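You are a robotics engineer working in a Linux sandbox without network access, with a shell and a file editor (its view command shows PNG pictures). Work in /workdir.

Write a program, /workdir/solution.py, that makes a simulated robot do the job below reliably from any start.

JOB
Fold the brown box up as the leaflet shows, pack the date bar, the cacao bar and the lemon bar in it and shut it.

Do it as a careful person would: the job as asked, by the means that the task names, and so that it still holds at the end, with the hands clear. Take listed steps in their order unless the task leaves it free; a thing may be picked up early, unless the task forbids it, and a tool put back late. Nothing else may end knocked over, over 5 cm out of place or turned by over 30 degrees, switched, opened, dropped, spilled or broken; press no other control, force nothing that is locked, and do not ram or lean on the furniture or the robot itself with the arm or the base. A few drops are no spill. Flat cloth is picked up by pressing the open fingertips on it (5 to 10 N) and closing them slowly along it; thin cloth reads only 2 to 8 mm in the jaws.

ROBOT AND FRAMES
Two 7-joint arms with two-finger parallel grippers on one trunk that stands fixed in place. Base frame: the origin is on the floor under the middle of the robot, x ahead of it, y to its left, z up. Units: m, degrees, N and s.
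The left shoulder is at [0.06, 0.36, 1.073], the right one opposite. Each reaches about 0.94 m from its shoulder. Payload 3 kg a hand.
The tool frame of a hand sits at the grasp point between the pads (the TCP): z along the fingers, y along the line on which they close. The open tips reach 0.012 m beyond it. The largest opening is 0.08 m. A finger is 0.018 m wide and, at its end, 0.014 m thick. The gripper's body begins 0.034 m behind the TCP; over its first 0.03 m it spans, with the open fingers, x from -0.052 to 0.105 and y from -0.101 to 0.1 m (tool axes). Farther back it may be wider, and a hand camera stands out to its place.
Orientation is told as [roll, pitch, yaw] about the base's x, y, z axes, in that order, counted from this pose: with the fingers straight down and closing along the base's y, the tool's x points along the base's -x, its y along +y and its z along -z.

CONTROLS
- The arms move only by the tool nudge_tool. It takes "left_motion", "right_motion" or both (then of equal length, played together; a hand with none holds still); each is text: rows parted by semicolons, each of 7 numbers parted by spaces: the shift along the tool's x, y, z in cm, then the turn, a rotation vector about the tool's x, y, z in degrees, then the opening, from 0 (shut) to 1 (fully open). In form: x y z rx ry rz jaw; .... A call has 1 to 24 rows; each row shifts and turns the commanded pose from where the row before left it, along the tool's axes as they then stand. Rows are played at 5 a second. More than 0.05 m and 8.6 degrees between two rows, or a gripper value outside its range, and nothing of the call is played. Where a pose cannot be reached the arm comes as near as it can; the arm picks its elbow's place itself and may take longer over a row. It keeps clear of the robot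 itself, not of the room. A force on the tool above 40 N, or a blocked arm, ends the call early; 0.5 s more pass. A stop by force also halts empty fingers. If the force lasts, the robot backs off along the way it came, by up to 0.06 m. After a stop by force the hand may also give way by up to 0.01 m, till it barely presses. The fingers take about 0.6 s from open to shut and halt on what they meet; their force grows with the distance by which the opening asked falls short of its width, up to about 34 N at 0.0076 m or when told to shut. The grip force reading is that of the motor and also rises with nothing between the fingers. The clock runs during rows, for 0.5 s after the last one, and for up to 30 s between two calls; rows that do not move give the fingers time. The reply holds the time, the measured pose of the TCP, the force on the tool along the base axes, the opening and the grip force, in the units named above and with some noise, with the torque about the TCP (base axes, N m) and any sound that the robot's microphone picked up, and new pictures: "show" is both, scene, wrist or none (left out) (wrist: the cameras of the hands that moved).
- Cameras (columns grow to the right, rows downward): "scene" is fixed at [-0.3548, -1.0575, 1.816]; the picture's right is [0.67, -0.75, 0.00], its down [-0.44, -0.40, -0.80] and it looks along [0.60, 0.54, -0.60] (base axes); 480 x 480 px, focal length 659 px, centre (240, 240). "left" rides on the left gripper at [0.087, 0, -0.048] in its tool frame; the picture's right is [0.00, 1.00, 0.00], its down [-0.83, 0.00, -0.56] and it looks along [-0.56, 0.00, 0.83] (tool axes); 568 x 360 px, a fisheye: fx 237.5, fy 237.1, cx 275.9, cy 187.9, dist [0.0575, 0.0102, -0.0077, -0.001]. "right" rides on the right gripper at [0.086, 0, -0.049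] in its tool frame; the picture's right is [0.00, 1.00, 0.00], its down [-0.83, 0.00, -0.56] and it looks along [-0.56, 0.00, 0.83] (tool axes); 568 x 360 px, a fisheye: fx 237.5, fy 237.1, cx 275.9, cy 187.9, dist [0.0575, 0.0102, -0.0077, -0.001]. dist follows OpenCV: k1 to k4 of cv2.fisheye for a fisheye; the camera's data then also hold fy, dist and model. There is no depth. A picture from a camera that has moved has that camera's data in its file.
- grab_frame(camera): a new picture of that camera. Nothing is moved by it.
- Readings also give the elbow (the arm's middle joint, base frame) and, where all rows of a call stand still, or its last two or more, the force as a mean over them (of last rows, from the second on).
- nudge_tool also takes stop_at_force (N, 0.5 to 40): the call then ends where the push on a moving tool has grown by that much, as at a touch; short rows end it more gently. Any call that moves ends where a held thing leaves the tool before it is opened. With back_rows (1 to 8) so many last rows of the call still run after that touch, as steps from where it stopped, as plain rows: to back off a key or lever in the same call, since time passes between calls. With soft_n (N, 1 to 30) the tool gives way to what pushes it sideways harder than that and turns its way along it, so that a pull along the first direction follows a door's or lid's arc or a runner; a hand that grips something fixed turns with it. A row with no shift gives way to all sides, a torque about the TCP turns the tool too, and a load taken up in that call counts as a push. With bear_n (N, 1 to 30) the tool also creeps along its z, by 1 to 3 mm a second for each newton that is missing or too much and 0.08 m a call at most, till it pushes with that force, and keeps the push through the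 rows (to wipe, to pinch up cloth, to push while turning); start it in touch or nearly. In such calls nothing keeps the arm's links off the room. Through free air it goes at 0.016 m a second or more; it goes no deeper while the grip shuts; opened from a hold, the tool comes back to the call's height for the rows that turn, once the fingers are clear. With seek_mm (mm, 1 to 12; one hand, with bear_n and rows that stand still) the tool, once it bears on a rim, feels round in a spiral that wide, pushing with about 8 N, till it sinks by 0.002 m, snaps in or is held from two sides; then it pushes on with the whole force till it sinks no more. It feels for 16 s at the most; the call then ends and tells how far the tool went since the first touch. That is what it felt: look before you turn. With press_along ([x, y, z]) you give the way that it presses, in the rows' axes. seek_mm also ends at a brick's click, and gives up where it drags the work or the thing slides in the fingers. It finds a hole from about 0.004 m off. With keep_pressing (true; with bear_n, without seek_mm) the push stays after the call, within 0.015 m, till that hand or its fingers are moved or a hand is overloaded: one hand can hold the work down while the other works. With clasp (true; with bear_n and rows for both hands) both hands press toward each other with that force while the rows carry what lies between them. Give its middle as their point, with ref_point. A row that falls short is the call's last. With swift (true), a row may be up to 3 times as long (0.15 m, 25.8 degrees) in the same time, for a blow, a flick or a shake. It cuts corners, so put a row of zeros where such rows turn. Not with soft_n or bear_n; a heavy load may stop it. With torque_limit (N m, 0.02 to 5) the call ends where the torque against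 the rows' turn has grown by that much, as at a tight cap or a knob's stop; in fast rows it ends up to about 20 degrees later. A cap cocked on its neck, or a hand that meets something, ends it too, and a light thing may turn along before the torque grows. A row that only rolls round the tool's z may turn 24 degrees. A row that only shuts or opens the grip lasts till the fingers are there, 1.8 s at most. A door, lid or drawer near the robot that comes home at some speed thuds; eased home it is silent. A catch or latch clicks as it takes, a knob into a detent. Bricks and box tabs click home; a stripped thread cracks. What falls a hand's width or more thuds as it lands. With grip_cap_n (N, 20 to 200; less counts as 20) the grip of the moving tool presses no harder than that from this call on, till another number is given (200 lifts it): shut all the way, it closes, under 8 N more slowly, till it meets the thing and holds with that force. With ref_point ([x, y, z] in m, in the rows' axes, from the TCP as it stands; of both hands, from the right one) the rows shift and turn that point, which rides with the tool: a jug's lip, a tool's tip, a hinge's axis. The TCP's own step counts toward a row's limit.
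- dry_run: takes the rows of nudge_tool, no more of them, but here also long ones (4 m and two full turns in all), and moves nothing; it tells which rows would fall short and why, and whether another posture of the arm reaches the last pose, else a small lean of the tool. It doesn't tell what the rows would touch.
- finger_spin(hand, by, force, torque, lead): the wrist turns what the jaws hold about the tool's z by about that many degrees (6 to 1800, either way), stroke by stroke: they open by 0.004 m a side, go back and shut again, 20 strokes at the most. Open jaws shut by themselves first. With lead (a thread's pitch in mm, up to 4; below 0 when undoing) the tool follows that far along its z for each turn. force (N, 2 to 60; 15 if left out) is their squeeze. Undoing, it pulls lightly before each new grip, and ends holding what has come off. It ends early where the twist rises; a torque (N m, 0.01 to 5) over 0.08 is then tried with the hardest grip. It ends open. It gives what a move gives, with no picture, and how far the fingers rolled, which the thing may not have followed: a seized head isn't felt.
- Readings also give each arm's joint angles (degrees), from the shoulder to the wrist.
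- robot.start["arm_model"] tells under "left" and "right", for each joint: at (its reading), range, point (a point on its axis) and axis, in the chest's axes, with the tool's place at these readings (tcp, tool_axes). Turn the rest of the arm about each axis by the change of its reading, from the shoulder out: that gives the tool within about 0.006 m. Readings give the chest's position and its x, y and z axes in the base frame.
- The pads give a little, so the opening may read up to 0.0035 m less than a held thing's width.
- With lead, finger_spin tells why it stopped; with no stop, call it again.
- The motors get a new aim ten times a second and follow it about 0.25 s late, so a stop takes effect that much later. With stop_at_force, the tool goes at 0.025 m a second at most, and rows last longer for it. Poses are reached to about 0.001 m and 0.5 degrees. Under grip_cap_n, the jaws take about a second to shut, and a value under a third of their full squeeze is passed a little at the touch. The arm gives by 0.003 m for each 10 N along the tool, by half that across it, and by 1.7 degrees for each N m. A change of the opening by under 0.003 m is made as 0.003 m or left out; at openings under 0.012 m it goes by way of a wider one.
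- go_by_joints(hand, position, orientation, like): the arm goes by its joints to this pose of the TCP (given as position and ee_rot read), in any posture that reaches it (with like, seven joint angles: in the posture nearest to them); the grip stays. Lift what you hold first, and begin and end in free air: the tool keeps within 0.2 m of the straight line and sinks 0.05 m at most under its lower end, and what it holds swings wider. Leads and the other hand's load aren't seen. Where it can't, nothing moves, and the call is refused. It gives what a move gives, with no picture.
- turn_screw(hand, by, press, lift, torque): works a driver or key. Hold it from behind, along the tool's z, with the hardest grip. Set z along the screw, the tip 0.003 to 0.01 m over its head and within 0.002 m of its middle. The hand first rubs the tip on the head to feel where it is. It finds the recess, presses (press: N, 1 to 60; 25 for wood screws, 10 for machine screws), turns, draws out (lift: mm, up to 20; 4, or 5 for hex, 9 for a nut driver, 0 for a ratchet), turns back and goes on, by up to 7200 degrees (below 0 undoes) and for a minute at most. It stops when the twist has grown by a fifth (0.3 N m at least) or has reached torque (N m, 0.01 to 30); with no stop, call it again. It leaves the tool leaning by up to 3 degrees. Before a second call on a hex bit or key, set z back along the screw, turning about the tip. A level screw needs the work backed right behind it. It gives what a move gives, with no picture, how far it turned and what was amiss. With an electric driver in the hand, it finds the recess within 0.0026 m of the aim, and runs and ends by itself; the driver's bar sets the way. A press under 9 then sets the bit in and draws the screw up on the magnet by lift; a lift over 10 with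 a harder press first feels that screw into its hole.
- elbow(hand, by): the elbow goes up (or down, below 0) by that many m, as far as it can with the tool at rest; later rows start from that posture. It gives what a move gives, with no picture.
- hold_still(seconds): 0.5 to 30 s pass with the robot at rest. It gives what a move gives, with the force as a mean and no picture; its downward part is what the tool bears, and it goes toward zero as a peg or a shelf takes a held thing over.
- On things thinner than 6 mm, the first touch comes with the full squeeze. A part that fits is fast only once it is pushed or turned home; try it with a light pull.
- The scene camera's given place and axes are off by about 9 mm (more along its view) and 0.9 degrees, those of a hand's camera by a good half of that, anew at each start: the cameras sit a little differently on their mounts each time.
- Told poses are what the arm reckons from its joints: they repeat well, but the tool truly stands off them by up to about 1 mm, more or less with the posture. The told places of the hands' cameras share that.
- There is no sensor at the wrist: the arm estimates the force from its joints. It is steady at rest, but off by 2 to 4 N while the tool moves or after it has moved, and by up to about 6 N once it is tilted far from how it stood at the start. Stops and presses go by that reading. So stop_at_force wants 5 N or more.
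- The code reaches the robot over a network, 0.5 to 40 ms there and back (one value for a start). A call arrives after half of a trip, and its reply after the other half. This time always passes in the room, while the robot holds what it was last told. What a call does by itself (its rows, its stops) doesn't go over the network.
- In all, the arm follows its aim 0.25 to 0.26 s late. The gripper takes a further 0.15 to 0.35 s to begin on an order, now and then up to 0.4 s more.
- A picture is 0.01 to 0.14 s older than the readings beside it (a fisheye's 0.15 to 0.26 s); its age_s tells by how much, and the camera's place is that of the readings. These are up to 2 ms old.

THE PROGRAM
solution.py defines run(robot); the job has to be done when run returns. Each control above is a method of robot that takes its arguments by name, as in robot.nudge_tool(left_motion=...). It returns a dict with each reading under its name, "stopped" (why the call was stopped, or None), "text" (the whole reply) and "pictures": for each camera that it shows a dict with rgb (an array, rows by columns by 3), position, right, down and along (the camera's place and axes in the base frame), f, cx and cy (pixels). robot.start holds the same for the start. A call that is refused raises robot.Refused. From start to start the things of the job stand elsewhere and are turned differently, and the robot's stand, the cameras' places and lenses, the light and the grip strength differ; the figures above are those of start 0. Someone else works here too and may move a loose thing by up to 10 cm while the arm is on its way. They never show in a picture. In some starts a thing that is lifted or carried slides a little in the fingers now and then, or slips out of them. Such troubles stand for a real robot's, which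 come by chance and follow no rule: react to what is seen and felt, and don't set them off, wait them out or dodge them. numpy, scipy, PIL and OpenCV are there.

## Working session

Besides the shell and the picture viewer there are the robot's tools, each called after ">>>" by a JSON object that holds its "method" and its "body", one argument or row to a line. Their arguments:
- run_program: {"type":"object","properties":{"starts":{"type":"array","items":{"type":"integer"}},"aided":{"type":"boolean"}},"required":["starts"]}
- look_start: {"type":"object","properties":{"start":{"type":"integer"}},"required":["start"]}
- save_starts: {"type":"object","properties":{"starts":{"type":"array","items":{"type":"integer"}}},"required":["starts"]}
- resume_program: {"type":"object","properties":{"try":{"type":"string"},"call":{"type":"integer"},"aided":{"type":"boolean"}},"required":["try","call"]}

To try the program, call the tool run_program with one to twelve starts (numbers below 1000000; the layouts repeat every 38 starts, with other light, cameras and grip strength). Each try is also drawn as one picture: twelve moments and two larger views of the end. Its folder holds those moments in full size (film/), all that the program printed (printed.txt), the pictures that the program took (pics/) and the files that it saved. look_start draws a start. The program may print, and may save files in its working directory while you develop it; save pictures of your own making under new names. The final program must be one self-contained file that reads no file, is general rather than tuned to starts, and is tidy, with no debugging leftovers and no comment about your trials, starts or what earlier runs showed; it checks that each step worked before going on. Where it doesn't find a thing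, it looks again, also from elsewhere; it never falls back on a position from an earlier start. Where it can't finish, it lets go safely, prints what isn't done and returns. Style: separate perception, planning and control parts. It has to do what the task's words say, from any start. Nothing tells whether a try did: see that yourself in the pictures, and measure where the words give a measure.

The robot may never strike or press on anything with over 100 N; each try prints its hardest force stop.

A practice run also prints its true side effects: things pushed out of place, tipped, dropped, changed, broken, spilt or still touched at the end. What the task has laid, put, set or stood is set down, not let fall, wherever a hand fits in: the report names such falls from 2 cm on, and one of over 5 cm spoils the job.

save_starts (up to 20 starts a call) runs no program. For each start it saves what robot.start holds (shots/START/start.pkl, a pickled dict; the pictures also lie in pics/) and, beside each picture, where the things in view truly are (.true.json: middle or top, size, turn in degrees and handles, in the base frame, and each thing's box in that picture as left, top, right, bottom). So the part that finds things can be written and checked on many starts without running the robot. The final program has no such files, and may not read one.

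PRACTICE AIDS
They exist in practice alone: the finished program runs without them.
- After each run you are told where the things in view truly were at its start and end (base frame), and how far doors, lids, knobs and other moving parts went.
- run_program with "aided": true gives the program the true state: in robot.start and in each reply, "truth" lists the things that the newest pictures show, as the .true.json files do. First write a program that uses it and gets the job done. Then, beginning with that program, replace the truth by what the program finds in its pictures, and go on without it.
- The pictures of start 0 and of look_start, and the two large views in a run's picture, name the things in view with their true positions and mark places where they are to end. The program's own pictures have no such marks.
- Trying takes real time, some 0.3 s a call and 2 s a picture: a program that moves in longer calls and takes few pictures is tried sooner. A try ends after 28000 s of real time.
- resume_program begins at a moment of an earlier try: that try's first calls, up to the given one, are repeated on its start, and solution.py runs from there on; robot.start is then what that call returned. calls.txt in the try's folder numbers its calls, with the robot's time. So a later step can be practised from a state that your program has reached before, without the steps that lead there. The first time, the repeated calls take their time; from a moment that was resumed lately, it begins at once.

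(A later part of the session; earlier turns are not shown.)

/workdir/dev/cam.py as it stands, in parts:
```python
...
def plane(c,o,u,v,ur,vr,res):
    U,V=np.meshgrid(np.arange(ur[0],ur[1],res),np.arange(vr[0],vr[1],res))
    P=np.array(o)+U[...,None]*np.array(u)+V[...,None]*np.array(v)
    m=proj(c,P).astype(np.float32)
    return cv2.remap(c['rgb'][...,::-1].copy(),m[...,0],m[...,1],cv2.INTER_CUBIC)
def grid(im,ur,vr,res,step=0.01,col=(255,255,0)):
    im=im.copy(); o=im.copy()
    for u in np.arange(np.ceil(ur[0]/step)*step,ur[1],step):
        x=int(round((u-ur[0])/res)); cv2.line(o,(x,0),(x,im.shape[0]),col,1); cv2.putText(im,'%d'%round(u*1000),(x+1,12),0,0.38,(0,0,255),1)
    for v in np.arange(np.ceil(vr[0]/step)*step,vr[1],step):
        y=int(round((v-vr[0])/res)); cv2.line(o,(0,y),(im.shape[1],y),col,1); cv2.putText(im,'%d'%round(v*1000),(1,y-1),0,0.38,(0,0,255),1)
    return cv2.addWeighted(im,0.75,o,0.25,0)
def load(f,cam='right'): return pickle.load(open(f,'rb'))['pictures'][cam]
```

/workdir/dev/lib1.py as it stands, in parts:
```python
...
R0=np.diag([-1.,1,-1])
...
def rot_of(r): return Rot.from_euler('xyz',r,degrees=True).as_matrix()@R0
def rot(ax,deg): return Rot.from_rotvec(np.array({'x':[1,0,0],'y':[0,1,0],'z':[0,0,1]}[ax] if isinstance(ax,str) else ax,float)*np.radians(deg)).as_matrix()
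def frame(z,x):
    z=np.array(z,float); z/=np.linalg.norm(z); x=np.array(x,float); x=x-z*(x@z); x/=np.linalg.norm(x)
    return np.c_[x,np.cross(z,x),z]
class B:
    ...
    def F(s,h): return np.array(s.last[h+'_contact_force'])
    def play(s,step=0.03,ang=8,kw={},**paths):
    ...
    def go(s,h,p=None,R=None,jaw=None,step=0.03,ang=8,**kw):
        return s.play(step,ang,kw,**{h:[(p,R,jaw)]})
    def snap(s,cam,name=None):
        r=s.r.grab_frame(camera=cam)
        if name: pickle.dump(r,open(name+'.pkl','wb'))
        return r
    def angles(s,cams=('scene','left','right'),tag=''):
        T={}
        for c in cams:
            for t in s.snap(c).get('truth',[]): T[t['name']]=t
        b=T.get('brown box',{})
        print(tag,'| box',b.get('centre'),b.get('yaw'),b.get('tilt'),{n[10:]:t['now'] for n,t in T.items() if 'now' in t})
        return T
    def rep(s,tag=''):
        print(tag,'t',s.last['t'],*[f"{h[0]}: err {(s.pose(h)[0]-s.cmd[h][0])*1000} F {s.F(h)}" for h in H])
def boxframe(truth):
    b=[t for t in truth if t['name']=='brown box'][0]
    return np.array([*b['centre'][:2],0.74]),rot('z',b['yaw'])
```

```bash
cd /workdir; head -22 runs/006_start1/printed.txt; ls runs/006_start1/pics
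```

```text
above t 6.0 l: err [ 0.0807 -0.209   0.0401] F [ 1.  -0.4  1.8] r: err [-0.1142  0.1757  0.2   ] F [-1.5 -1.1  1. ]
z 6 t 6.7 l: err [ 0.0807 -0.409   2.7401] F [-1.1  0.4  7.1] r: err [-0.2142  0.1757  0.2   ] F [-1.3 -0.9  1. ]
   tipL z 0.7487401053596174
z 5 t 7.4 l: err [ 0.0807 -0.409   3.5401] F [ 0.  -1.5  7.5] r: err [-0.2142  0.0757  0.2   ] F [-1.2 -0.9  1.1]
   tipL z 0.7485401053596175
z 4 t 8.2 l: err [ 0.3807 -0.209   4.3401] F [-0.2 -1.6  8.9] r: err [-0.2142  0.1757  0.2   ] F [-1.2 -0.9  1.1]
   tipL z 0.7483401053596175
z 3 t 8.9 l: err [ 0.3807 -0.209   5.2401] F [-0.5 -1.6  9.5] r: err [-0.3142  0.1757  0.2   ] F [-1.3 -0.8  1.2]
   tipL z 0.7482401053596175
z 2 t 9.6 l: err [ 0.4807 -0.209   5.6401] F [-1.  -1.8 11.3] r: err [-0.3142  0.1757  0.2   ] F [-1.2 -0.9  1.1]
   tipL z 0.7476401053596174
 t 11.8 l: err [ 0.4807 -0.109   5.6401] F [-0.6 -2.  11.6] r: err [-0.702  -0.4755  0.5   ] F [-0.3 -1.3  1.4]
x 137 t 12.6 l: err [ 0.4807 -0.109   5.6401] F [-0.5 -1.7 11.2] r: err [-0.7947  0.0337  0.3   ] F [-0.3 -1.2  1.8]
x 136 t 13.3 l: err [ 0.4807 -0.109   5.6401] F [-0.3 -1.7 11.2] r: err [-0.7922 -0.3965  0.4   ] F [-1.1 -0.6  1. ]
x 135 t 14.0 l: err [ 0.4807 -0.109   5.6401] F [-0.6 -1.9 11. ] r: err [-0.9898  0.2733  0.8   ] F [-0.5  0.  -0.1]
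x 134 t 14.7 l: err [ 0.5807 -0.109   5.6401] F [-0.7 -1.2 11. ] r: err [ 0.1126 -0.157  -0.1   ] F [-0.3  0.   0.1]
x 133 t 15.5 l: err [ 0.4807 -0.009   5.6401] F [-0.6 -1.5 11.5] r: err [-0.5849  0.1128  0.6   ] F [-1.   1.1  0.1]
x 132 t 16.2 l: err [ 0.5807 -0.009   5.6401] F [-0.5 -1.4 11.5] r: err [-0.7825 -0.2175  0.7   ] F [-2.4  0.8 -0.5]
pre | box [0.643, -0.163, 0.742] 176.0 0 {'right side': -0.0, 'front wall': -0.1, 'right back ear': 0.0, 'wall top': -0.2, 'left side': 0.0, 'left front ear': -0.0, 'inner wall': 0.2, 'right front ear': -0.0, 'back wall': 0.0, 'right lid wing': -0.0, 'left back ear': 0.0}
a 5 t 17.2 l: err [0.6807 0.191  5.6401] F [-0.2 -1.4 11.3] r: err [-0.44    0.0935 -0.017 ] F [ 0.2  1.2 -0.4]
 | box [0.643, -0.162, 0.742] 176.0 0 {'right side': 0.7, 'front wall': -0.1, 'right back ear': 0.0, 'wall top': -0.2, 'left side': 0.0, 'left front ear': -0.0, 'inner wall': 0.2, 'right front ear': -0.0, 'back wall': -0.0, 'right lid wing': -0.0, 'left back ear': 0.0}
a 10 t 18.2 l: err [0.6807 0.191  5.6401] F [-0.2 -1.6 11.1] r: err [-0.3114  0.0265 -0.0064] F [-0.4  0.1  1.6]
000_left.json
000_left.png
000_right.json
000_right.png
000_scene.json
000_scene.png
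020_scene.json
020_scene.png
021_left.json
021_left.png
022_right.json
022_right.png
024_right.json
024_right.png
026_right.json
026_right.png
028_right.json
028_right.png
030_right.json
030_right.png
033_right.json
033_right.png
```

View /workdir/runs/006_start1/film.png

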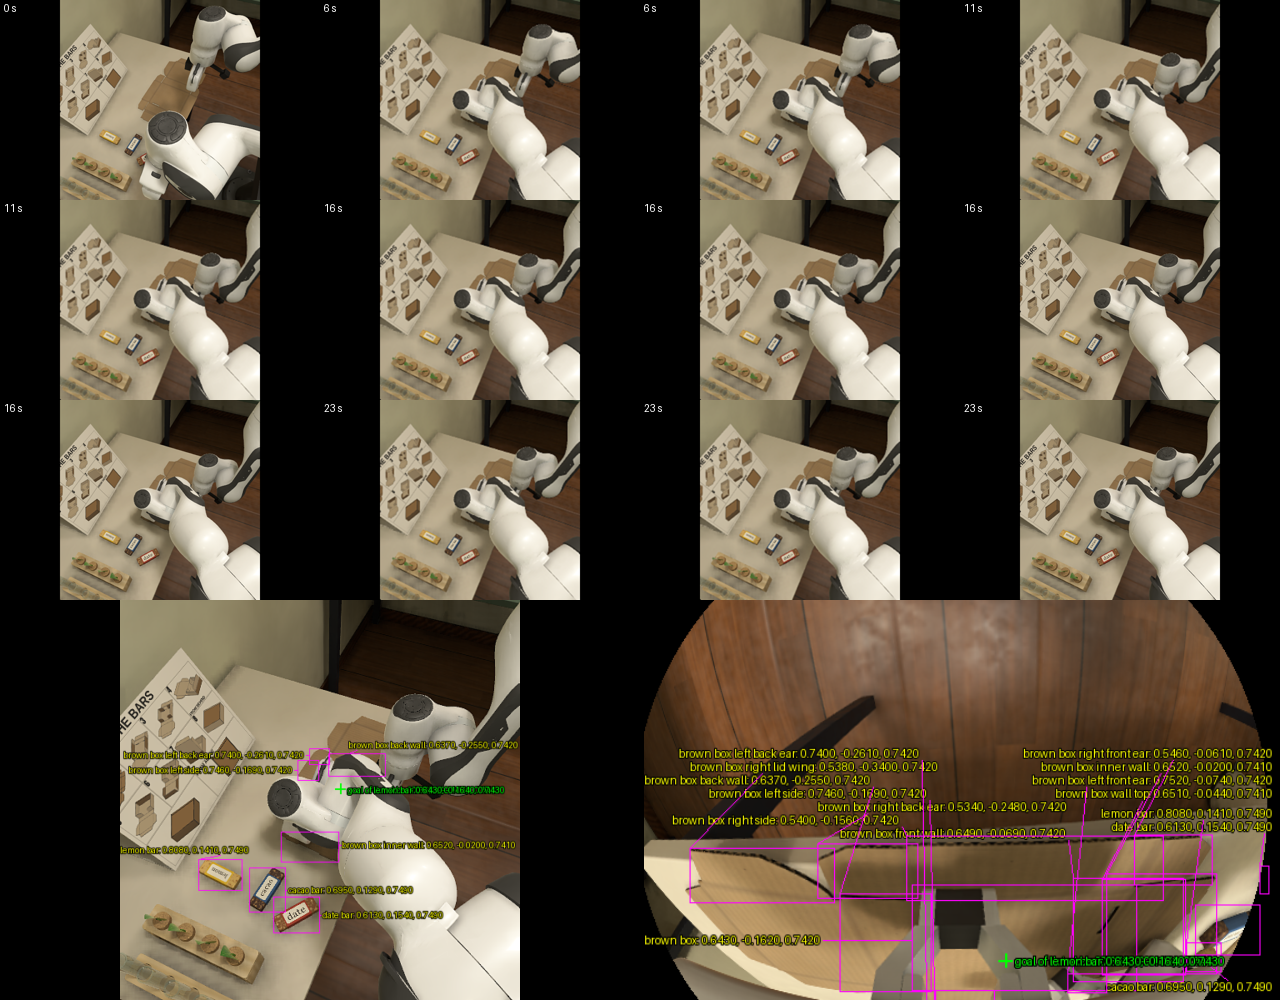

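```bash
cd /workdir; cat dev/lib1.py > solution.py; cat >> solution.py <<'E'
import time
def run(robot):
    T0=time.time()
    b=B(robot); o,Rb=boxframe(robot.start['truth'])
    W=lambda x,y,z:o+Rb@np.array([x,y,z])/1000
    def camto(h,cp,look,down):
        look=np.array(look,float);look/=np.linalg.norm(look)
        d=np.array(down,float); d-=look*(d@look); d/=np.linalg.norm(d)
        C=np.c_[np.cross(d,look),d,look]
        Ct=np.array([[0,1,0],[-.8277,0,-.5613],[-.5613,0,.8277]]).T
        R=C@Ct.T
        return b.go(h,np.array(cp)-R@np.array([.087,0,-.048]),R)
    b.go('left',[0.55,0.12,1.0],rot('z',90)@R0,jaw=0.3)
    camto('right',[0.55,-0.15,0.99],[0,1,0],[0,0,1]);robot.hold_still(seconds=0.5); b.snap('right','hand0'); pickle.dump(b.last,open('st0.pkl','wb'))
    b.go('left',[0.55,0.12,1.0],R0,jaw=0.);robot.hold_still(seconds=0.5); b.snap('right','hand1'); pickle.dump(b.last,open('st1.pkl','wb'))
    print('time',time.time()-T0)
    RR=Rb@frame([0,0,-1],[1,0,0])
    b.go('right',W(145,55,150),RR,0)
    b.go('left',W(-30,-60,150),RR,0)
    b.go('left',W(-30,-60,20));b.rep('above')
    for z in (16,14,13,12,11,10,9):
        b.go('left',W(-30,-60,z)); b.rep('z %g'%z)
        if b.F('left')[2]>15: break
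    b.go('right',W(140,55,20),RR,0)
    b.go('right',W(140,55,12.5),RR,0); b.rep()
    for x in (135,133,132,131,130):
        b.go('right',W(x,55,12.5)); b.rep('x %g'%x)
        if abs(b.F('right')[0])>6: break
    print('time',time.time()-T0)
    b.angles(('right',))
    print('time',time.time()-T0)
    r=x-81.5-9
    for a in (10,20,30,45):
        t=np.radians(a)
        b.go('right',W(81.5+9+r*np.cos(t),55,12.5+r*np.sin(t)),step=0.002); b.rep('a %g'%a)
        b.angles(('right',))
    print('time',time.time()-T0)
E
```

```text
(no output)
```

>>> {"method": "run_program", "body": {
  "starts": [1],
  "aided": true
}}

```text
start 1: the program ran to its end; ended at 36 s after 33 calls; force stops 0; side effects: bar box is still touched; bar box front is still touched; picture: runs/007_start1/film.png
truly, at the start (base frame, m): brown box middle [0.642, -0.163, 0.741], turned 176.0 degrees; date bar middle [0.613, 0.154, 0.749], turned 143.0 degrees; brown box inside top [0.642, -0.164, 0.743], turned 176.0 degrees; cacao bar middle [0.695, 0.129, 0.749], turned 174.0 degrees; lemon bar middle [0.808, 0.141, 0.749], turned -93.0 degrees; brown box right side middle [0.539, -0.156, 0.741], turned to 0.0 degrees (shut 90.0, open 0.0); pothos cutting middle [0.669, 0.285, 0.824], turned -20.0 degrees; brown box right front ear middle [0.546, -0.061, 0.741], turned to -0.0 degrees (shut 90.0, open 0.0); brown box right back ear middle [0.533, -0.248, 0.741], turned to 0.0 degrees (shut 90.0, open 0.0); pothos cutting middle [0.723, 0.285, 0.824], turned 20.0 degrees; brown box front wall middle [0.648, -0.07, 0.741], turned to -0.0 degrees (shut 90.0, open 0.0); brown box back wall middle [0.636, -0.256, 0.741], turned to -0.0 degrees (shut 90.0, open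 0.0); brown box wall top middle [0.65, -0.045, 0.741], turned to -0.0 degrees (shut 90.0, open 0.0); glass tube middle [0.669, 0.375, 0.813], turned -90.0 degrees; brown box inner wall middle [0.652, -0.02, 0.741], turned to 0.0 degrees (shut 90.0, open 0.0); brown box right lid wing middle [0.537, -0.34, 0.741], turned to 0.0 degrees (shut 90.0, open 0.0)
truly, at the end (base frame, m): brown box middle [0.644, -0.164, 0.742], turned 177.0 degrees; date bar middle [0.613, 0.154, 0.749], turned 143.0 degrees; brown box inside top [0.644, -0.165, 0.743], turned 177.0 degrees; cacao bar middle [0.695, 0.129, 0.749], turned 174.0 degrees; lemon bar middle [0.808, 0.141, 0.749], turned -93.0 degrees; brown box front wall middle [0.649, -0.071, 0.742], turned to 0.4 degrees (shut 90.0, open 0.0); brown box right back ear middle [0.536, -0.25, 0.742], turned to 0.0 degrees (shut 90.0, open 0.0); brown box wall top middle [0.651, -0.046, 0.742], turned to -0.0 degrees (shut 90.0, open 0.0); brown box right side middle [0.541, -0.158, 0.742], turned to 0.6 degrees (shut 90.0, open 0.0); brown box left front ear middle [0.752, -0.075, 0.742], turned to 0.4 degrees (shut 90.0, open 0.0); brown box inner wall middle [0.652, -0.021, 0.742], turned to -0.0 degrees (shut 90.0, open 0.0); brown box left side middle [0.747, -0.17, 0.742], turned to 0.0 degrees (shut 90.0, open 0.0); brown box back wall middle [0.639, -0.257, 0.742], turned to -0.1 degrees (shut 90.0, open 0.0); brown box right front ear middle [0.547, -0.063, 0.742], turned to 0.0 degrees (shut 90.0, open 0.0); brown box right lid wing middle [0.54, -0.342, 0.742], turned to 0.0 degrees (shut 90.0, open 0.0); brown box left back ear middle [0.741, -0.262, 0.742], turned to 0.0 degrees (shut 90.0, open 0.0)
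truly, parts that move: brown box right side turns from 90 (shut) to 0 (open) degrees: 0 at the start, 0 to 3.9 on the way, 0.6 at the end; brown box right front ear turns from 90 (shut) to 0 (open) degrees: -0 at the start, -0 to -0 on the way, 0 at the end; brown box right back ear turns from 90 (shut) to 0 (open) degrees: 0 at the start, 0 to 0 on the way, 0 at the end; brown box front wall turns from 90 (shut) to 0 (open) degrees: -0 at the start, -0 to 0.4 on the way, 0.4 at the end; brown box back wall turns from 90 (shut) to 0 (open) degrees: -0 at the start, -0.2 to -0 on the way, -0.1 at the end; brown box wall top turns from 90 (shut) to 0 (open) degrees: -0 at the start, -0 to -0 on the way, -0 at the end; brown box inner wall turns from 90 (shut) to 0 (open) degrees: 0 at the start, 0 to 0 on the way, -0 at the end; brown box right lid wing turns from 90 (shut) to 0 (open) degrees: 0 at the start, 0 to 0 on the way, 0 at the end
r [-0.3044 -0.8999  0.8   ] F [-1.2  0.1  0.1]
x 135 t 27.4 l: err [ 0.8877 -0.7611  6.6   ] F [-4.   3.3 12.8] r: err [-0.4922 -0.3511  0.7   ] F [-1.3 -1.7  0.3]
x 133 t 28.1 l: err [ 0.8877 -0.7611  6.6   ] F [-3.7  3.  13.1] r: err [-0.6874 -0.4116  0.7   ] F [-1.7 -0.2 -0.2]
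x 132 t 29.0 l: err [ 1.0877 -0.8611  6.6   ] F [-2.9  2.4 12.5] r: err [-0.5849 -0.7418  0.1   ] F [-3.  -0.7 -0.5]
x 131 t 29.7 l: err [ 1.0877 -0.8611  6.6   ] F [-2.6  2.2 12.1] r: err [-1.3825 -0.6721  0.2   ] F [-4.  -1.9 -0.1]
x 130 t 30.4 l: err [ 1.7877 -0.6611  6.5   ] F [-1.1  0.6 11.4] r: err [-1.1801 -1.0023  0.3   ] F [-4.8 -2.7  1. ]
time 63.02043581008911
 | box [0.644, -0.164, 0.741] 177.0 0 {'front wall': 0.0, 'right back ear': 0.0, 'right side': 0.2, 'wall top': -0.0, 'left front ear': 0.0, 'inner wall': -0.0, 'left side': 0.0, 'right lid wing': 0.0, 'right front ear': 0.0, 'back wall': -0.0, 'left back ear': 0.0}
time 64.47836875915527
a 10 t 31.8 l: err [ 1.9877 -0.6611  6.5   ] F [-0.9  0.6 11.3] r: err [-1.1787 -0.3605  0.1409] F [-0.3 -2.2  1. ]
 | box [0.644, -0.164, 0.742] 177.0 0 {'front wall': 0.4, 'right back ear': 0.0, 'right side': 1.3, 'wall top': -0.0, 'left front ear': 0.4, 'inner wall': -0.0, 'left side': 0.0, 'right lid wing': 0.0, 'right front ear': 0.0, 'back wall': -0.1, 'left back ear': 0.0}
a 20 t 33.1 l: err [ 1.9877 -0.6611  6.5   ] F [-1.   0.5 11.4] r: err [-0.8564 -0.4361  0.9902] F [-1.1 -0.3  0.6]
 | box [0.644, -0.164, 0.742] 177.0 0 {'front wall': 0.4, 'right back ear': 0.0, 'right side': 0.6, 'wall top': -0.0, 'left front ear': 0.4, 'inner wall': -0.0, 'left side': 0.0, 'right lid wing': 0.0, 'right front ear': 0.0, 'back wall': -0.1, 'left back ear': 0.0}
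a 30 t 34.5 l: err [ 1.8877 -0.6611  6.5   ] F [-0.6  0.4 11. ] r: err [-0.7592 -0.0332  0.65  ] F [-0.6  0.2  0. ]
 | box [0.644, -0.164, 0.742] 177.0 0 {'front wall': 0.4, 'right back ear': 0.0, 'right side': 0.6, 'wall top': -0.0, 'left front ear': 0.4, 'inner wall': -0.0, 'left side': 0.0, 'back wall': -0.1, 'right front ear': 0.0, 'right lid wing': 0.0, 'left back ear': 0.0}
a 45 t 36.2 l: err [ 1.8877 -0.6611  6.5   ] F [-0.8  0.5 11. ] r: err [-0.9212  0.1047  1.0693] F [-1.5 -0.8  0.6]
 | box [0.644, -0.164, 0.742] 177.0 0 {'front wall': 0.4, 'right back ear': 0.0, 'wall top': -0.0, 'right side': 0.6, 'left front ear': 0.4, 'inner wall': -0.0, 'left side': 0.0, 'back wall': -0.1, 'right front ear': 0.0, 'right lid wing': 0.0, 'left back ear': 0.0}
time 85.70521330833435
```

```bash
cd /workdir; cut -c1-200 runs/007*/printed.txt | head -30
```

```text
time 17.723044633865356
above t 19.3 l: err [ 0.6877 -0.0611  0.    ] F [-0.7  1.  -0.5] r: err [-0.3166 -0.1487  0.5   ] F [ 0.3 -2.2  1.5]
z 16 t 20.1 l: err [ 0.6877  0.4389 -0.4   ] F [-0.6  1.1  2.5] r: err [-0.1166  0.1513  0.5   ] F [-0.4 -2.3  1.1]
z 14 t 20.8 l: err [0.1877 0.0389 1.6   ] F [0.  2.  3.5] r: err [-0.1166  0.1513  0.5   ] F [-0.4 -2.3  1.1]
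z 13 t 21.5 l: err [ 0.3877 -0.0611  2.6   ] F [-1.6  2.4  5.8] r: err [-0.2166  0.1513  0.6   ] F [-0.5 -2.4  1.2]
z 12 t 22.2 l: err [ 0.6877 -0.6611  3.7   ] F [-2.7  3.4  8. ] r: err [-0.2166  0.1513  0.6   ] F [ 0.3 -2.6  0.9]
z 11 t 22.9 l: err [ 0.6877 -0.6611  4.7   ] F [-2.4  2.1  9.1] r: err [-0.2166  0.1513  0.6   ] F [ 0.3 -2.6  1. ]
z 10 t 23.7 l: err [ 0.6877 -0.6611  5.7   ] F [-3.4  2.7 11. ] r: err [-0.3166  0.1513  0.6   ] F [ 0.3 -2.5  0.9]
z 9 t 24.4 l: err [ 0.6877 -0.6611  6.6   ] F [-4.   3.4 13. ] r: err [-0.3166  0.1513  0.7   ] F [ 0.3 -2.5  1. ]
 t 26.6 l: err [ 0.7877 -0.6611  6.6   ] F [-3.8  3.1 12.7] r: err [-0.3044 -0.8999  0.8   ] F [-1.2  0.1  0.1]
x 135 t 27.4 l: err [ 0.8877 -0.7611  6.6   ] F [-4.   3.3 12.8] r: err [-0.4922 -0.3511  0.7   ] F [-1.3 -1.7  0.3]
x 133 t 28.1 l: err [ 0.8877 -0.7611  6.6   ] F [-3.7  3.  13.1] r: err [-0.6874 -0.4116  0.7   ] F [-1.7 -0.2 -0.2]
x 132 t 29.0 l: err [ 1.0877 -0.8611  6.6   ] F [-2.9  2.4 12.5] r: err [-0.5849 -0.7418  0.1   ] F [-3.  -0.7 -0.5]
x 131 t 29.7 l: err [ 1.0877 -0.8611  6.6   ] F [-2.6  2.2 12.1] r: err [-1.3825 -0.6721  0.2   ] F [-4.  -1.9 -0.1]
x 130 t 30.4 l: err [ 1.7877 -0.6611  6.5   ] F [-1.1  0.6 11.4] r: err [-1.1801 -1.0023  0.3   ] F [-4.8 -2.7  1. ]
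time 63.02043581008911
 | box [0.644, -0.164, 0.741] 177.0 0 {'front wall': 0.0, 'right back ear': 0.0, 'right side': 0.2, 'wall top': -0.0, 'left front ear': 0.0, 'inner wall': -0.0, 'left side': 0.0, 'right lid wing': 0.0
time 64.47836875915527
a 10 t 31.8 l: err [ 1.9877 -0.6611  6.5   ] F [-0.9  0.6 11.3] r: err [-1.1787 -0.3605  0.1409] F [-0.3 -2.2  1. ]
 | box [0.644, -0.164, 0.742] 177.0 0 {'front wall': 0.4, 'right back ear': 0.0, 'right side': 1.3, 'wall top': -0.0, 'left front ear': 0.4, 'inner wall': -0.0, 'left side': 0.0, 'right lid wing': 0.0
a 20 t 33.1 l: err [ 1.9877 -0.6611  6.5   ] F [-1.   0.5 11.4] r: err [-0.8564 -0.4361  0.9902] F [-1.1 -0.3  0.6]
 | box [0.644, -0.164, 0.742] 177.0 0 {'front wall': 0.4, 'right back ear': 0.0, 'right side': 0.6, 'wall top': -0.0, 'left front ear': 0.4, 'inner wall': -0.0, 'left side': 0.0, 'right lid wing': 0.0
a 30 t 34.5 l: err [ 1.8877 -0.6611  6.5   ] F [-0.6  0.4 11. ] r: err [-0.7592 -0.0332  0.65  ] F [-0.6  0.2  0. ]
 | box [0.644, -0.164, 0.742] 177.0 0 {'front wall': 0.4, 'right back ear': 0.0, 'right side': 0.6, 'wall top': -0.0, 'left front ear': 0.4, 'inner wall': -0.0, 'left side': 0.0, 'back wall': -0.1, 'r
a 45 t 36.2 l: err [ 1.8877 -0.6611  6.5   ] F [-0.8  0.5 11. ] r: err [-0.9212  0.1047  1.0693] F [-1.5 -0.8  0.6]
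 | box [0.644, -0.164, 0.742] 177.0 0 {'front wall': 0.4, 'right back ear': 0.0, 'wall top': -0.0, 'right side': 0.6, 'left front ear': 0.4, 'inner wall': -0.0, 'left side': 0.0, 'back wall': -0.1, 'r
time 85.70521330833435
```

```bash
cd /workdir; python3 - <<'E'
import sys; sys.path.insert(0,'dev')
from cam import *
from lib1 import rot_of
d='runs/007_start1/'
ims=[]
for k,ax in ((0,1),(1,0)):
    c=load(d+'hand%d.pkl'%k); st=pickle.load(open(d+'st%d.pkl'%k,'rb')); p=np.array(st['left_position']); R=rot_of(st['left_ee_rot'])
    ur=(-0.13,0.13); vr=(-0.2,0.03)
    ims.append(grid(plane(c,p,R[:,ax],R[:,2],ur,vr,0.0004),ur,vr,0.0004,0.02))
c=load('runs/004_start26/hand0.pkl'); st=pickle.load(open('runs/004_start26/st0.pkl','rb')); p=np.array(st['left_position']); R=rot_of(st['left_ee_rot'])
ims.append(grid(plane(c,p,R[:,0],R[:,2],ur,vr,0.0004),ur,vr,0.0004,0.02))
cv2.imwrite('dev/v/a.png',np.hstack(ims))
E
```

```text
(no output)
```

View /workdir/dev/v/a.png

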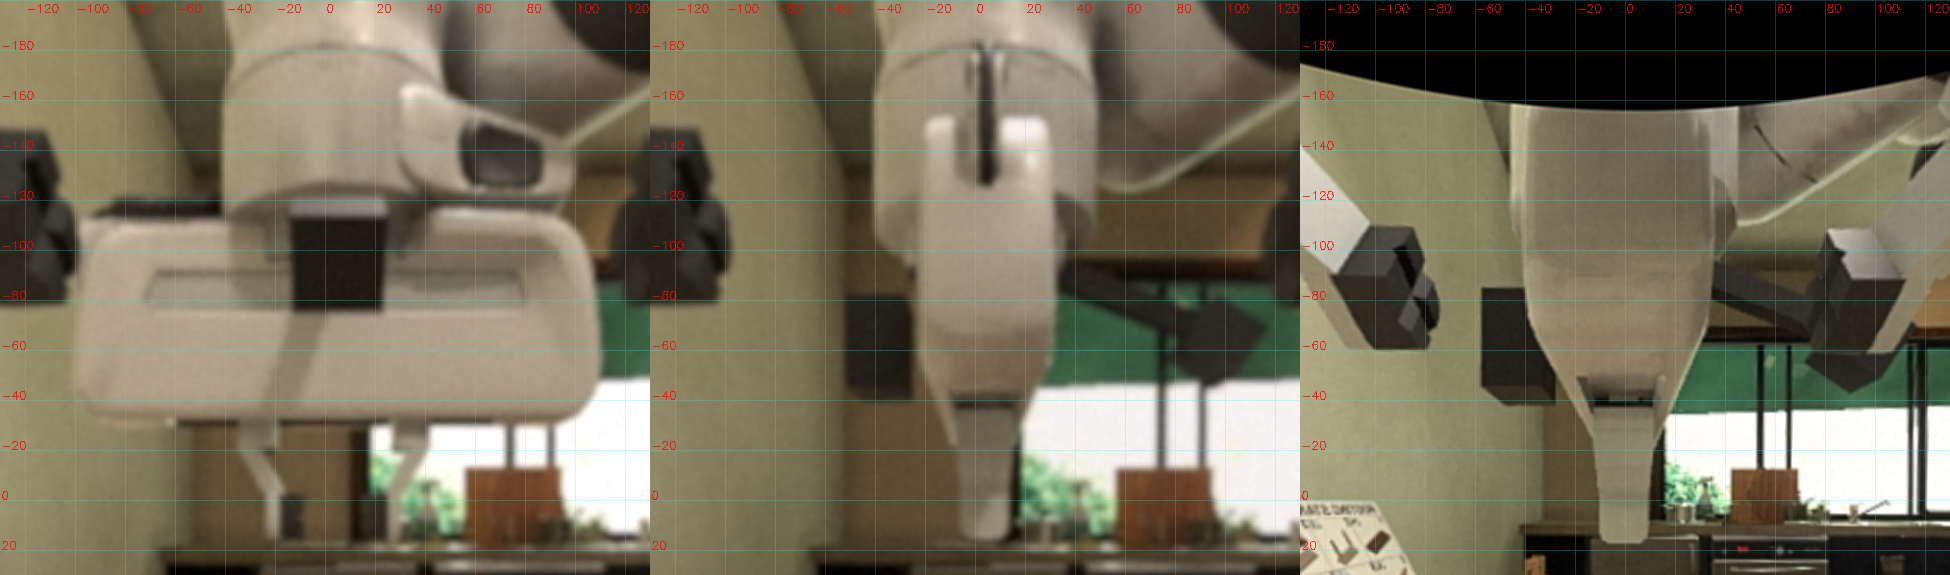

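```bash
cd /workdir; cat dev/lib1.py > solution.py; cat >> solution.py <<'E'
import time
def run(robot):
    b=B(robot); o,Rb=boxframe(robot.start['truth'])
    W=lambda x,y,z:o+Rb@np.array([x,y,z])/1000
    RL=Rb@frame([0,0,-1],[0,-1,0])
    RR=Rb@rot('y',4)@frame([0,0,-1],[0,1,0])
    # pad corner of the outer finger
    pad=np.array([0,0.04,0.012])
    if (RR@pad)@Rb[:,0]<0: pad[1]*=-1
    print('pad',Rb.T@RR@pad)
    P=lambda x,z:(W(x,50,z)-RR@pad,RR,1)
    b.play(0.04,8,left=[(W(-30,-60,150),RL,0),(W(-30,-60,25),RL,0)],right=[P(135,150),P(135,15)])
    b.play(0.004,8,left=[(W(-30,-60,6),RL,0)],right=[P(131,3)]); b.rep('down')
    b.go('right',*P(131,0.8));b.rep('z')
    for x in (125,123,121):
        b.go('right',*P(x,0.8)); b.rep('x %g'%x)
    def side():
        for t in b.snap('right').get('truth',[]):
            if t['name']=='brown box right side': return t['now']
        return b.angles(('scene','left')).get('brown box right side',{}).get('now')
    def C(a,inter,lag):
        t=np.radians(a)
        if a<=90: return P(81.5+43.5*np.cos(t)+1.5*np.sin(t)-inter,1.5+43.5*np.sin(t)-1.5*np.cos(t)-lag)
        return P(81.5+35*np.cos(t)+1.5*np.sin(t),1.5+35*np.sin(t)-1.5*np.cos(t))
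    for a in (3,6,10,20,30):
        b.go('right',*C(a,4*(1-a/40),-0.8+a/8),step=0.002); b.rep('a %g'%a); s=side(); print('side',s)
        if a>=10 and s<3: return
    for amax in (45,60,90,110,130,150):
        path=[C(a,0,4+(a-30)/60*4.5) for a in range(30,amax+1,5)]
        b.play(0.008,8,right=path[::2]+path[-1:]*4); b.rep('amax %g'%amax); print('held',side())
        b.play(0.008,8,right=path[::-2]+[P(130,8)]); print('free',side())
    robot.hold_still(seconds=5); print('later',side())
    b.angles()
E
```

```text
(no output)
```

>>> {"method": "run_program", "body": {
  "starts": [1],
  "aided": true
}}

```text
start 1: the program ran to its end; ended at 11 s after 12 calls; force stops 0; side effects: bar box is still touched; picture: runs/008_start1/film.png
truly, at the start (base frame, m): brown box middle [0.642, -0.163, 0.741], turned 176.0 degrees; date bar middle [0.613, 0.154, 0.749], turned 143.0 degrees; brown box inside top [0.642, -0.164, 0.743], turned 176.0 degrees; cacao bar middle [0.695, 0.129, 0.749], turned 174.0 degrees; lemon bar middle [0.808, 0.141, 0.749], turned -93.0 degrees; brown box right side middle [0.539, -0.156, 0.741], turned to 0.0 degrees (shut 90.0, open 0.0); pothos cutting middle [0.669, 0.285, 0.824], turned -20.0 degrees; brown box right front ear middle [0.546, -0.061, 0.741], turned to -0.0 degrees (shut 90.0, open 0.0); brown box right back ear middle [0.533, -0.248, 0.741], turned to 0.0 degrees (shut 90.0, open 0.0); pothos cutting middle [0.723, 0.285, 0.824], turned 20.0 degrees; brown box front wall middle [0.648, -0.07, 0.741], turned to -0.0 degrees (shut 90.0, open 0.0); brown box back wall middle [0.636, -0.256, 0.741], turned to -0.0 degrees (shut 90.0, open 0.0); brown box wall top middle [0.65, -0.045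, 0.741], turned to -0.0 degrees (shut 90.0, open 0.0); glass tube middle [0.669, 0.375, 0.813], turned -90.0 degrees; brown box inner wall middle [0.652, -0.02, 0.741], turned to 0.0 degrees (shut 90.0, open 0.0); brown box right lid wing middle [0.537, -0.34, 0.741], turned to 0.0 degrees (shut 90.0, open 0.0)
truly, at the end (base frame, m): brown box middle [0.644, -0.164, 0.742], turned 176.0 degrees; date bar middle [0.613, 0.154, 0.749], turned 143.0 degrees; brown box inside top [0.644, -0.165, 0.743], turned 176.0 degrees; cacao bar middle [0.695, 0.129, 0.749], turned 174.0 degrees; lemon bar middle [0.808, 0.141, 0.749], turned -93.0 degrees; brown box front wall middle [0.65, -0.071, 0.742], turned to 0.1 degrees (shut 90.0, open 0.0); brown box right back ear middle [0.535, -0.249, 0.742], turned to 0.0 degrees (shut 90.0, open 0.0); brown box right side middle [0.541, -0.157, 0.742], turned to 1.1 degrees (shut 90.0, open 0.0); brown box wall top middle [0.652, -0.046, 0.742], turned to -0.0 degrees (shut 90.0, open 0.0); brown box left front ear middle [0.753, -0.075, 0.742], turned to 0.1 degrees (shut 90.0, open 0.0); brown box inner wall middle [0.653, -0.021, 0.742], turned to -0.0 degrees (shut 90.0, open 0.0); brown box left side middle [0.747, -0.17, 0.742], turned to 0.0 degrees (shut 90.0, open 0.0); brown box back wall middle [0.638, -0.257, 0.742], turned to -0.1 degrees (shut 90.0, open 0.0); brown box right lid wing middle [0.539, -0.341, 0.742], turned to -0.0 degrees (shut 90.0, open 0.0); brown box right front ear middle [0.548, -0.062, 0.742], turned to 0.0 degrees (shut 90.0, open 0.0); brown box lid middle [0.632, -0.345, 0.742], turned to 0.0 degrees (shut 90.0, open 0.0)
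truly, parts that move: brown box right side turns from 90 (shut) to 0 (open) degrees: 0 at the start, 0 to 2.1 on the way, 1.1 at the end; brown box right front ear turns from 90 (shut) to 0 (open) degrees: -0 at the start, -0 to -0 on the way, 0 at the end; brown box right back ear turns from 90 (shut) to 0 (open) degrees: 0 at the start, 0 to 0 on the way, 0 at the end; brown box front wall turns from 90 (shut) to 0 (open) degrees: -0 at the start, -0 to 0.1 on the way, 0.1 at the end; brown box back wall turns from 90 (shut) to 0 (open) degrees: -0 at the start, -0.1 to -0 on the way, -0.1 at the end; brown box wall top turns from 90 (shut) to 0 (open) degrees: -0 at the start, -0 to -0 on the way, -0 at the end; brown box inner wall turns from 90 (shut) to 0 (open) degrees: 0 at the start, 0 to 0 on the way, -0 at the end; brown box right lid wing turns from 90 (shut) to 0 (open) degrees: 0 at the start, 0 to 0 on the way, -0 at the end
pad [ 0.0391  0.     -0.0148]
down t 5.4 l: err [ 1.2877 -1.0611  9.4   ] F [-5.2  3.5 16.5] r: err [-0.5016 -0.2348 -0.161 ] F [0.  0.  1.8]
z t 6.2 l: err [ 1.2877 -1.0611  9.4   ] F [-5.2  3.3 16.5] r: err [-1.2016 -0.1348  0.239 ] F [-1.1  0.5  1.9]
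x 125 t 6.9 l: err [ 1.2877 -1.0611  9.4   ] F [-4.8  3.5 16.3] r: err [-0.187  -0.5163 -0.261 ] F [-1.5  0.3  0.9]
x 123 t 7.6 l: err [ 1.3877 -1.0611  9.4   ] F [-4.4  2.8 16. ] r: err [-0.4821 -0.2768  0.239 ] F [-2.8  0.8  1.9]
x 121 t 8.3 l: err [ 1.9877 -1.0611  9.4   ] F [-3.2  2.4 15. ] r: err [-1.3772 -0.6373  0.139 ] F [-4.8  0.5  2.4]
a 3 t 9.1 l: err [ 1.9877 -1.0611  9.4   ] F [-2.8  2.2 14.9] r: err [-0.9591 -0.5595 -0.2647] F [-3.7 -0.7 -0.1]
side 2.1
a 6 t 9.8 l: err [ 2.0877 -1.1611  9.4   ] F [-2.8  2.2 14.7] r: err [ 0.24   -0.0734  0.8338] F [-0.7  1.1  0.9]
side 1.1
a 10 t 10.8 l: err [ 2.0877 -1.1611  9.4   ] F [-2.7  2.1 14.6] r: err [-1.2791 -0.3791  0.1125] F [-1.2  0.9  1.4]
side 1.1
```

```bash
cd /workdir; cut -c1-200 runs/008*/printed.txt | head -30
```

```text
pad [ 0.0391  0.     -0.0148]
down t 5.4 l: err [ 1.2877 -1.0611  9.4   ] F [-5.2  3.5 16.5] r: err [-0.5016 -0.2348 -0.161 ] F [0.  0.  1.8]
z t 6.2 l: err [ 1.2877 -1.0611  9.4   ] F [-5.2  3.3 16.5] r: err [-1.2016 -0.1348  0.239 ] F [-1.1  0.5  1.9]
x 125 t 6.9 l: err [ 1.2877 -1.0611  9.4   ] F [-4.8  3.5 16.3] r: err [-0.187  -0.5163 -0.261 ] F [-1.5  0.3  0.9]
x 123 t 7.6 l: err [ 1.3877 -1.0611  9.4   ] F [-4.4  2.8 16. ] r: err [-0.4821 -0.2768  0.239 ] F [-2.8  0.8  1.9]
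x 121 t 8.3 l: err [ 1.9877 -1.0611  9.4   ] F [-3.2  2.4 15. ] r: err [-1.3772 -0.6373  0.139 ] F [-4.8  0.5  2.4]
a 3 t 9.1 l: err [ 1.9877 -1.0611  9.4   ] F [-2.8  2.2 14.9] r: err [-0.9591 -0.5595 -0.2647] F [-3.7 -0.7 -0.1]
side 2.1
a 6 t 9.8 l: err [ 2.0877 -1.1611  9.4   ] F [-2.8  2.2 14.7] r: err [ 0.24   -0.0734  0.8338] F [-0.7  1.1  0.9]
side 1.1
a 10 t 10.8 l: err [ 2.0877 -1.1611  9.4   ] F [-2.7  2.1 14.6] r: err [-1.2791 -0.3791  0.1125] F [-1.2  0.9  1.4]
side 1.1
```

```bash
cd /workdir; ls runs/008*/pics; python3 - <<'E'
import cv2,glob,numpy as np
fs=sorted(glob.glob('runs/008*/pics/*right.png'))[1:]
ims=[cv2.imread(f) for f in fs[:2]]
cv2.imwrite('dev/v/a.png',cv2.resize(np.hstack(ims),None,fx=1.7,fy=1.7,interpolation=cv2.INTER_CUBIC))
E
```

```text
000_left.json
000_left.png
000_right.json
000_right.png
000_scene.json
000_scene.png
009_right.json
009_right.png
011_right.json
011_right.png
014_right.json
014_right.png
```

View /workdir/dev/v/a.png

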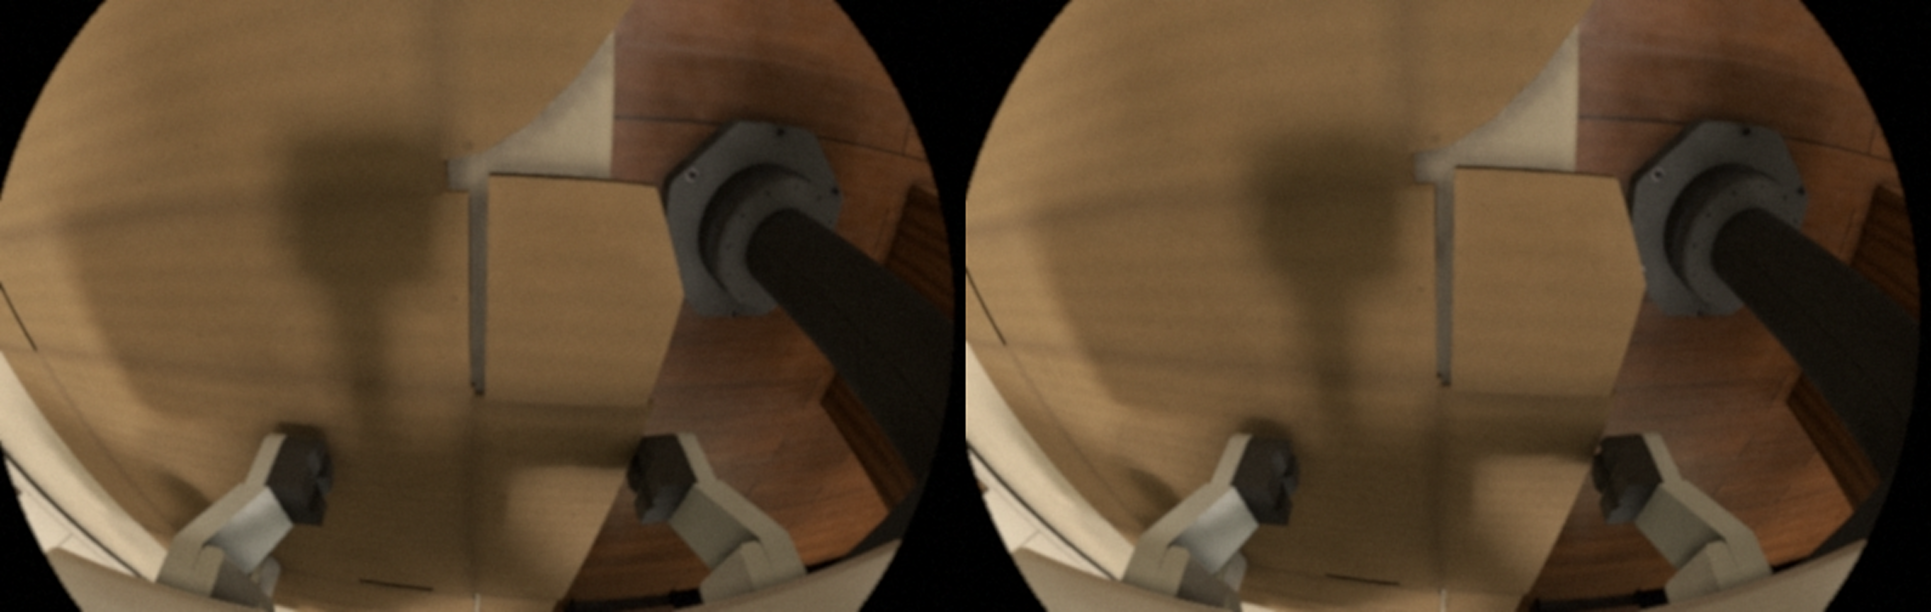

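```bash
cd /workdir; python3 - <<'E'
s=open('solution.py').read()
i=s.index("    b.go('right',*P(131,0.8))"); j=s.index("    def side")
s=s[:i]+"    b.go('right',*P(131,-1.5)); b.go('right',*P(121,-1.5)); b.rep('z')\n"+s[j:]
s=s.replace("for a in (3,6,10,20,30):\n        b.go('right',*C(a,4*(1-a/40),-0.8+a/8)","for a in (5,10,20,30):\n        b.go('right',*C(a,4*(1-a/40),1.5+a/8)")
s=s.replace("P(130,8)","P(130,3)")
open('solution.py','w').write(s)
E
```

```text
(no output)
```

>>> {"method": "run_program", "body": {
  "starts": [1],
  "aided": true
}}

```text
start 1: the program ran to its end; ended at 9 s after 8 calls; force stops 0; side effects: bar box is still touched; picture: runs/009_start1/film.png
truly, at the start (base frame, m): brown box middle [0.642, -0.163, 0.741], turned 176.0 degrees; date bar middle [0.613, 0.154, 0.749], turned 143.0 degrees; brown box inside top [0.642, -0.164, 0.743], turned 176.0 degrees; cacao bar middle [0.695, 0.129, 0.749], turned 174.0 degrees; lemon bar middle [0.808, 0.141, 0.749], turned -93.0 degrees; brown box right side middle [0.539, -0.156, 0.741], turned to 0.0 degrees (shut 90.0, open 0.0); pothos cutting middle [0.669, 0.285, 0.824], turned -20.0 degrees; brown box right front ear middle [0.546, -0.061, 0.741], turned to -0.0 degrees (shut 90.0, open 0.0); brown box right back ear middle [0.533, -0.248, 0.741], turned to 0.0 degrees (shut 90.0, open 0.0); pothos cutting middle [0.723, 0.285, 0.824], turned 20.0 degrees; brown box front wall middle [0.648, -0.07, 0.741], turned to -0.0 degrees (shut 90.0, open 0.0); brown box back wall middle [0.636, -0.256, 0.741], turned to -0.0 degrees (shut 90.0, open 0.0); brown box wall top middle [0.65, -0.045, 0.741], turned to -0.0 degrees (shut 90.0, open 0.0); glass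 tube middle [0.669, 0.375, 0.813], turned -90.0 degrees; brown box inner wall middle [0.652, -0.02, 0.741], turned to 0.0 degrees (shut 90.0, open 0.0); brown box right lid wing middle [0.537, -0.34, 0.741], turned to 0.0 degrees (shut 90.0, open 0.0)
truly, at the end (base frame, m): brown box middle [0.644, -0.164, 0.742], turned 176.0 degrees; date bar middle [0.613, 0.154, 0.749], turned 143.0 degrees; brown box inside top [0.644, -0.165, 0.743], turned 176.0 degrees; cacao bar middle [0.695, 0.129, 0.749], turned 174.0 degrees; lemon bar middle [0.808, 0.141, 0.749], turned -93.0 degrees; brown box front wall middle [0.65, -0.071, 0.742], turned to 0.2 degrees (shut 90.0, open 0.0); brown box right back ear middle [0.535, -0.25, 0.742], turned to 0.0 degrees (shut 90.0, open 0.0); brown box right side middle [0.541, -0.157, 0.742], turned to 1.2 degrees (shut 90.0, open 0.0); brown box wall top middle [0.651, -0.046, 0.742], turned to -0.0 degrees (shut 90.0, open 0.0); brown box left front ear middle [0.752, -0.075, 0.742], turned to 0.2 degrees (shut 90.0, open 0.0); brown box inner wall middle [0.653, -0.021, 0.742], turned to -0.0 degrees (shut 90.0, open 0.0); brown box left side middle [0.747, -0.17, 0.742], turned to 0.0 degrees (shut 90.0, open 0.0); brown box back wall middle [0.638, -0.257, 0.742], turned to -0.1 degrees (shut 90.0, open 0.0); brown box right lid wing middle [0.54, -0.342, 0.742], turned to -0.0 degrees (shut 90.0, open 0.0); brown box right front ear middle [0.547, -0.062, 0.742], turned to 0.0 degrees (shut 90.0, open 0.0); brown box lid middle [0.633, -0.345, 0.742], turned to 0.1 degrees (shut 90.0, open 0.0)
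truly, parts that move: brown box right side turns from 90 (shut) to 0 (open) degrees: 0 at the start, 0 to 2.6 on the way, 1.2 at the end; brown box right front ear turns from 90 (shut) to 0 (open) degrees: -0 at the start, -0 to -0 on the way, 0 at the end; brown box right back ear turns from 90 (shut) to 0 (open) degrees: 0 at the start, 0 to 0 on the way, 0 at the end; brown box front wall turns from 90 (shut) to 0 (open) degrees: -0 at the start, -0 to 0.2 on the way, 0.2 at the end; brown box back wall turns from 90 (shut) to 0 (open) degrees: -0 at the start, -0.1 to -0 on the way, -0.1 at the end; brown box wall top turns from 90 (shut) to 0 (open) degrees: -0 at the start, -0 to -0 on the way, -0 at the end; brown box inner wall turns from 90 (shut) to 0 (open) degrees: 0 at the start, 0 to 0 on the way, -0 at the end; brown box right lid wing turns from 90 (shut) to 0 (open) degrees: 0 at the start, 0 to 0 on the way, -0 at the end
pad [ 0.0391  0.     -0.0148]
down t 5.4 l: err [ 0.8877 -0.7611  9.4   ] F [-3.8  3.6 16.7] r: err [-0.5016 -0.1348 -0.161 ] F [-0.1  0.4  1.9]
z t 6.9 l: err [ 1.2877 -0.9611  9.4   ] F [-1.9  2.6 15.4] r: err [-1.5772 -1.1373  0.039 ] F [-4.1 -0.1  2.3]
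a 5 t 7.8 l: err [ 1.2877 -0.9611  9.4   ] F [-2.2  2.5 15.6] r: err [-1.0132 -0.2697 -0.433 ] F [-4.  -0.2 -0.1]
side 2.6
a 10 t 8.9 l: err [ 1.3877 -1.0611  9.4   ] F [-1.9  2.1 15.1] r: err [-0.7791 -0.0791  0.2125] F [-1.2 -0.1  0.6]
side 1.2
```

```bash
cd /workdir; cut -c1-200 runs/009*/printed.txt | head -40
```

```text
pad [ 0.0391  0.     -0.0148]
down t 5.4 l: err [ 0.8877 -0.7611  9.4   ] F [-3.8  3.6 16.7] r: err [-0.5016 -0.1348 -0.161 ] F [-0.1  0.4  1.9]
z t 6.9 l: err [ 1.2877 -0.9611  9.4   ] F [-1.9  2.6 15.4] r: err [-1.5772 -1.1373  0.039 ] F [-4.1 -0.1  2.3]
a 5 t 7.8 l: err [ 1.2877 -0.9611  9.4   ] F [-2.2  2.5 15.6] r: err [-1.0132 -0.2697 -0.433 ] F [-4.  -0.2 -0.1]
side 2.6
a 10 t 8.9 l: err [ 1.3877 -1.0611  9.4   ] F [-1.9  2.1 15.1] r: err [-0.7791 -0.0791  0.2125] F [-1.2 -0.1  0.6]
side 1.2
```

```bash
cd /workdir; python3 - <<'E'
s=open('solution.py').read()
s=s.replace("W(-30,-60,6)","W(-30,-60,-3)")
i=s.index("    b.go('right',*P(131,-1.5))"); j=s.index("    def side")
s=s[:i]+s[j:]
i=s.index("    for a in (5,10,20,30)"); j=s.index("    for amax")
s=s[:i]+'''    b.go('right',*P(131,-2)); b.rep('low')
    for k in (3,6,9,13,18):
        b.go('right',*P(125-k,-2),step=0.003); b.rep('press %g'%k); b.angles(('right',))
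        b.go('right',*P(125-k,4),step=0.002); b.rep('lift'); s=side(); print('side',s)
        if s>6.5: break
        b.go('right',*P(125-k/2,-2),step=0.003)
    for a in (15,22,30):
        b.go('right',*C(a,k*(1-(a-8)/40),2+a/8),step=0.002); b.rep('a %g'%a); s=side(); print('side',s)
    if s<10: return
'''+s[j:]
open('solution.py','w').write(s)
E
```

```text
(no output)
```

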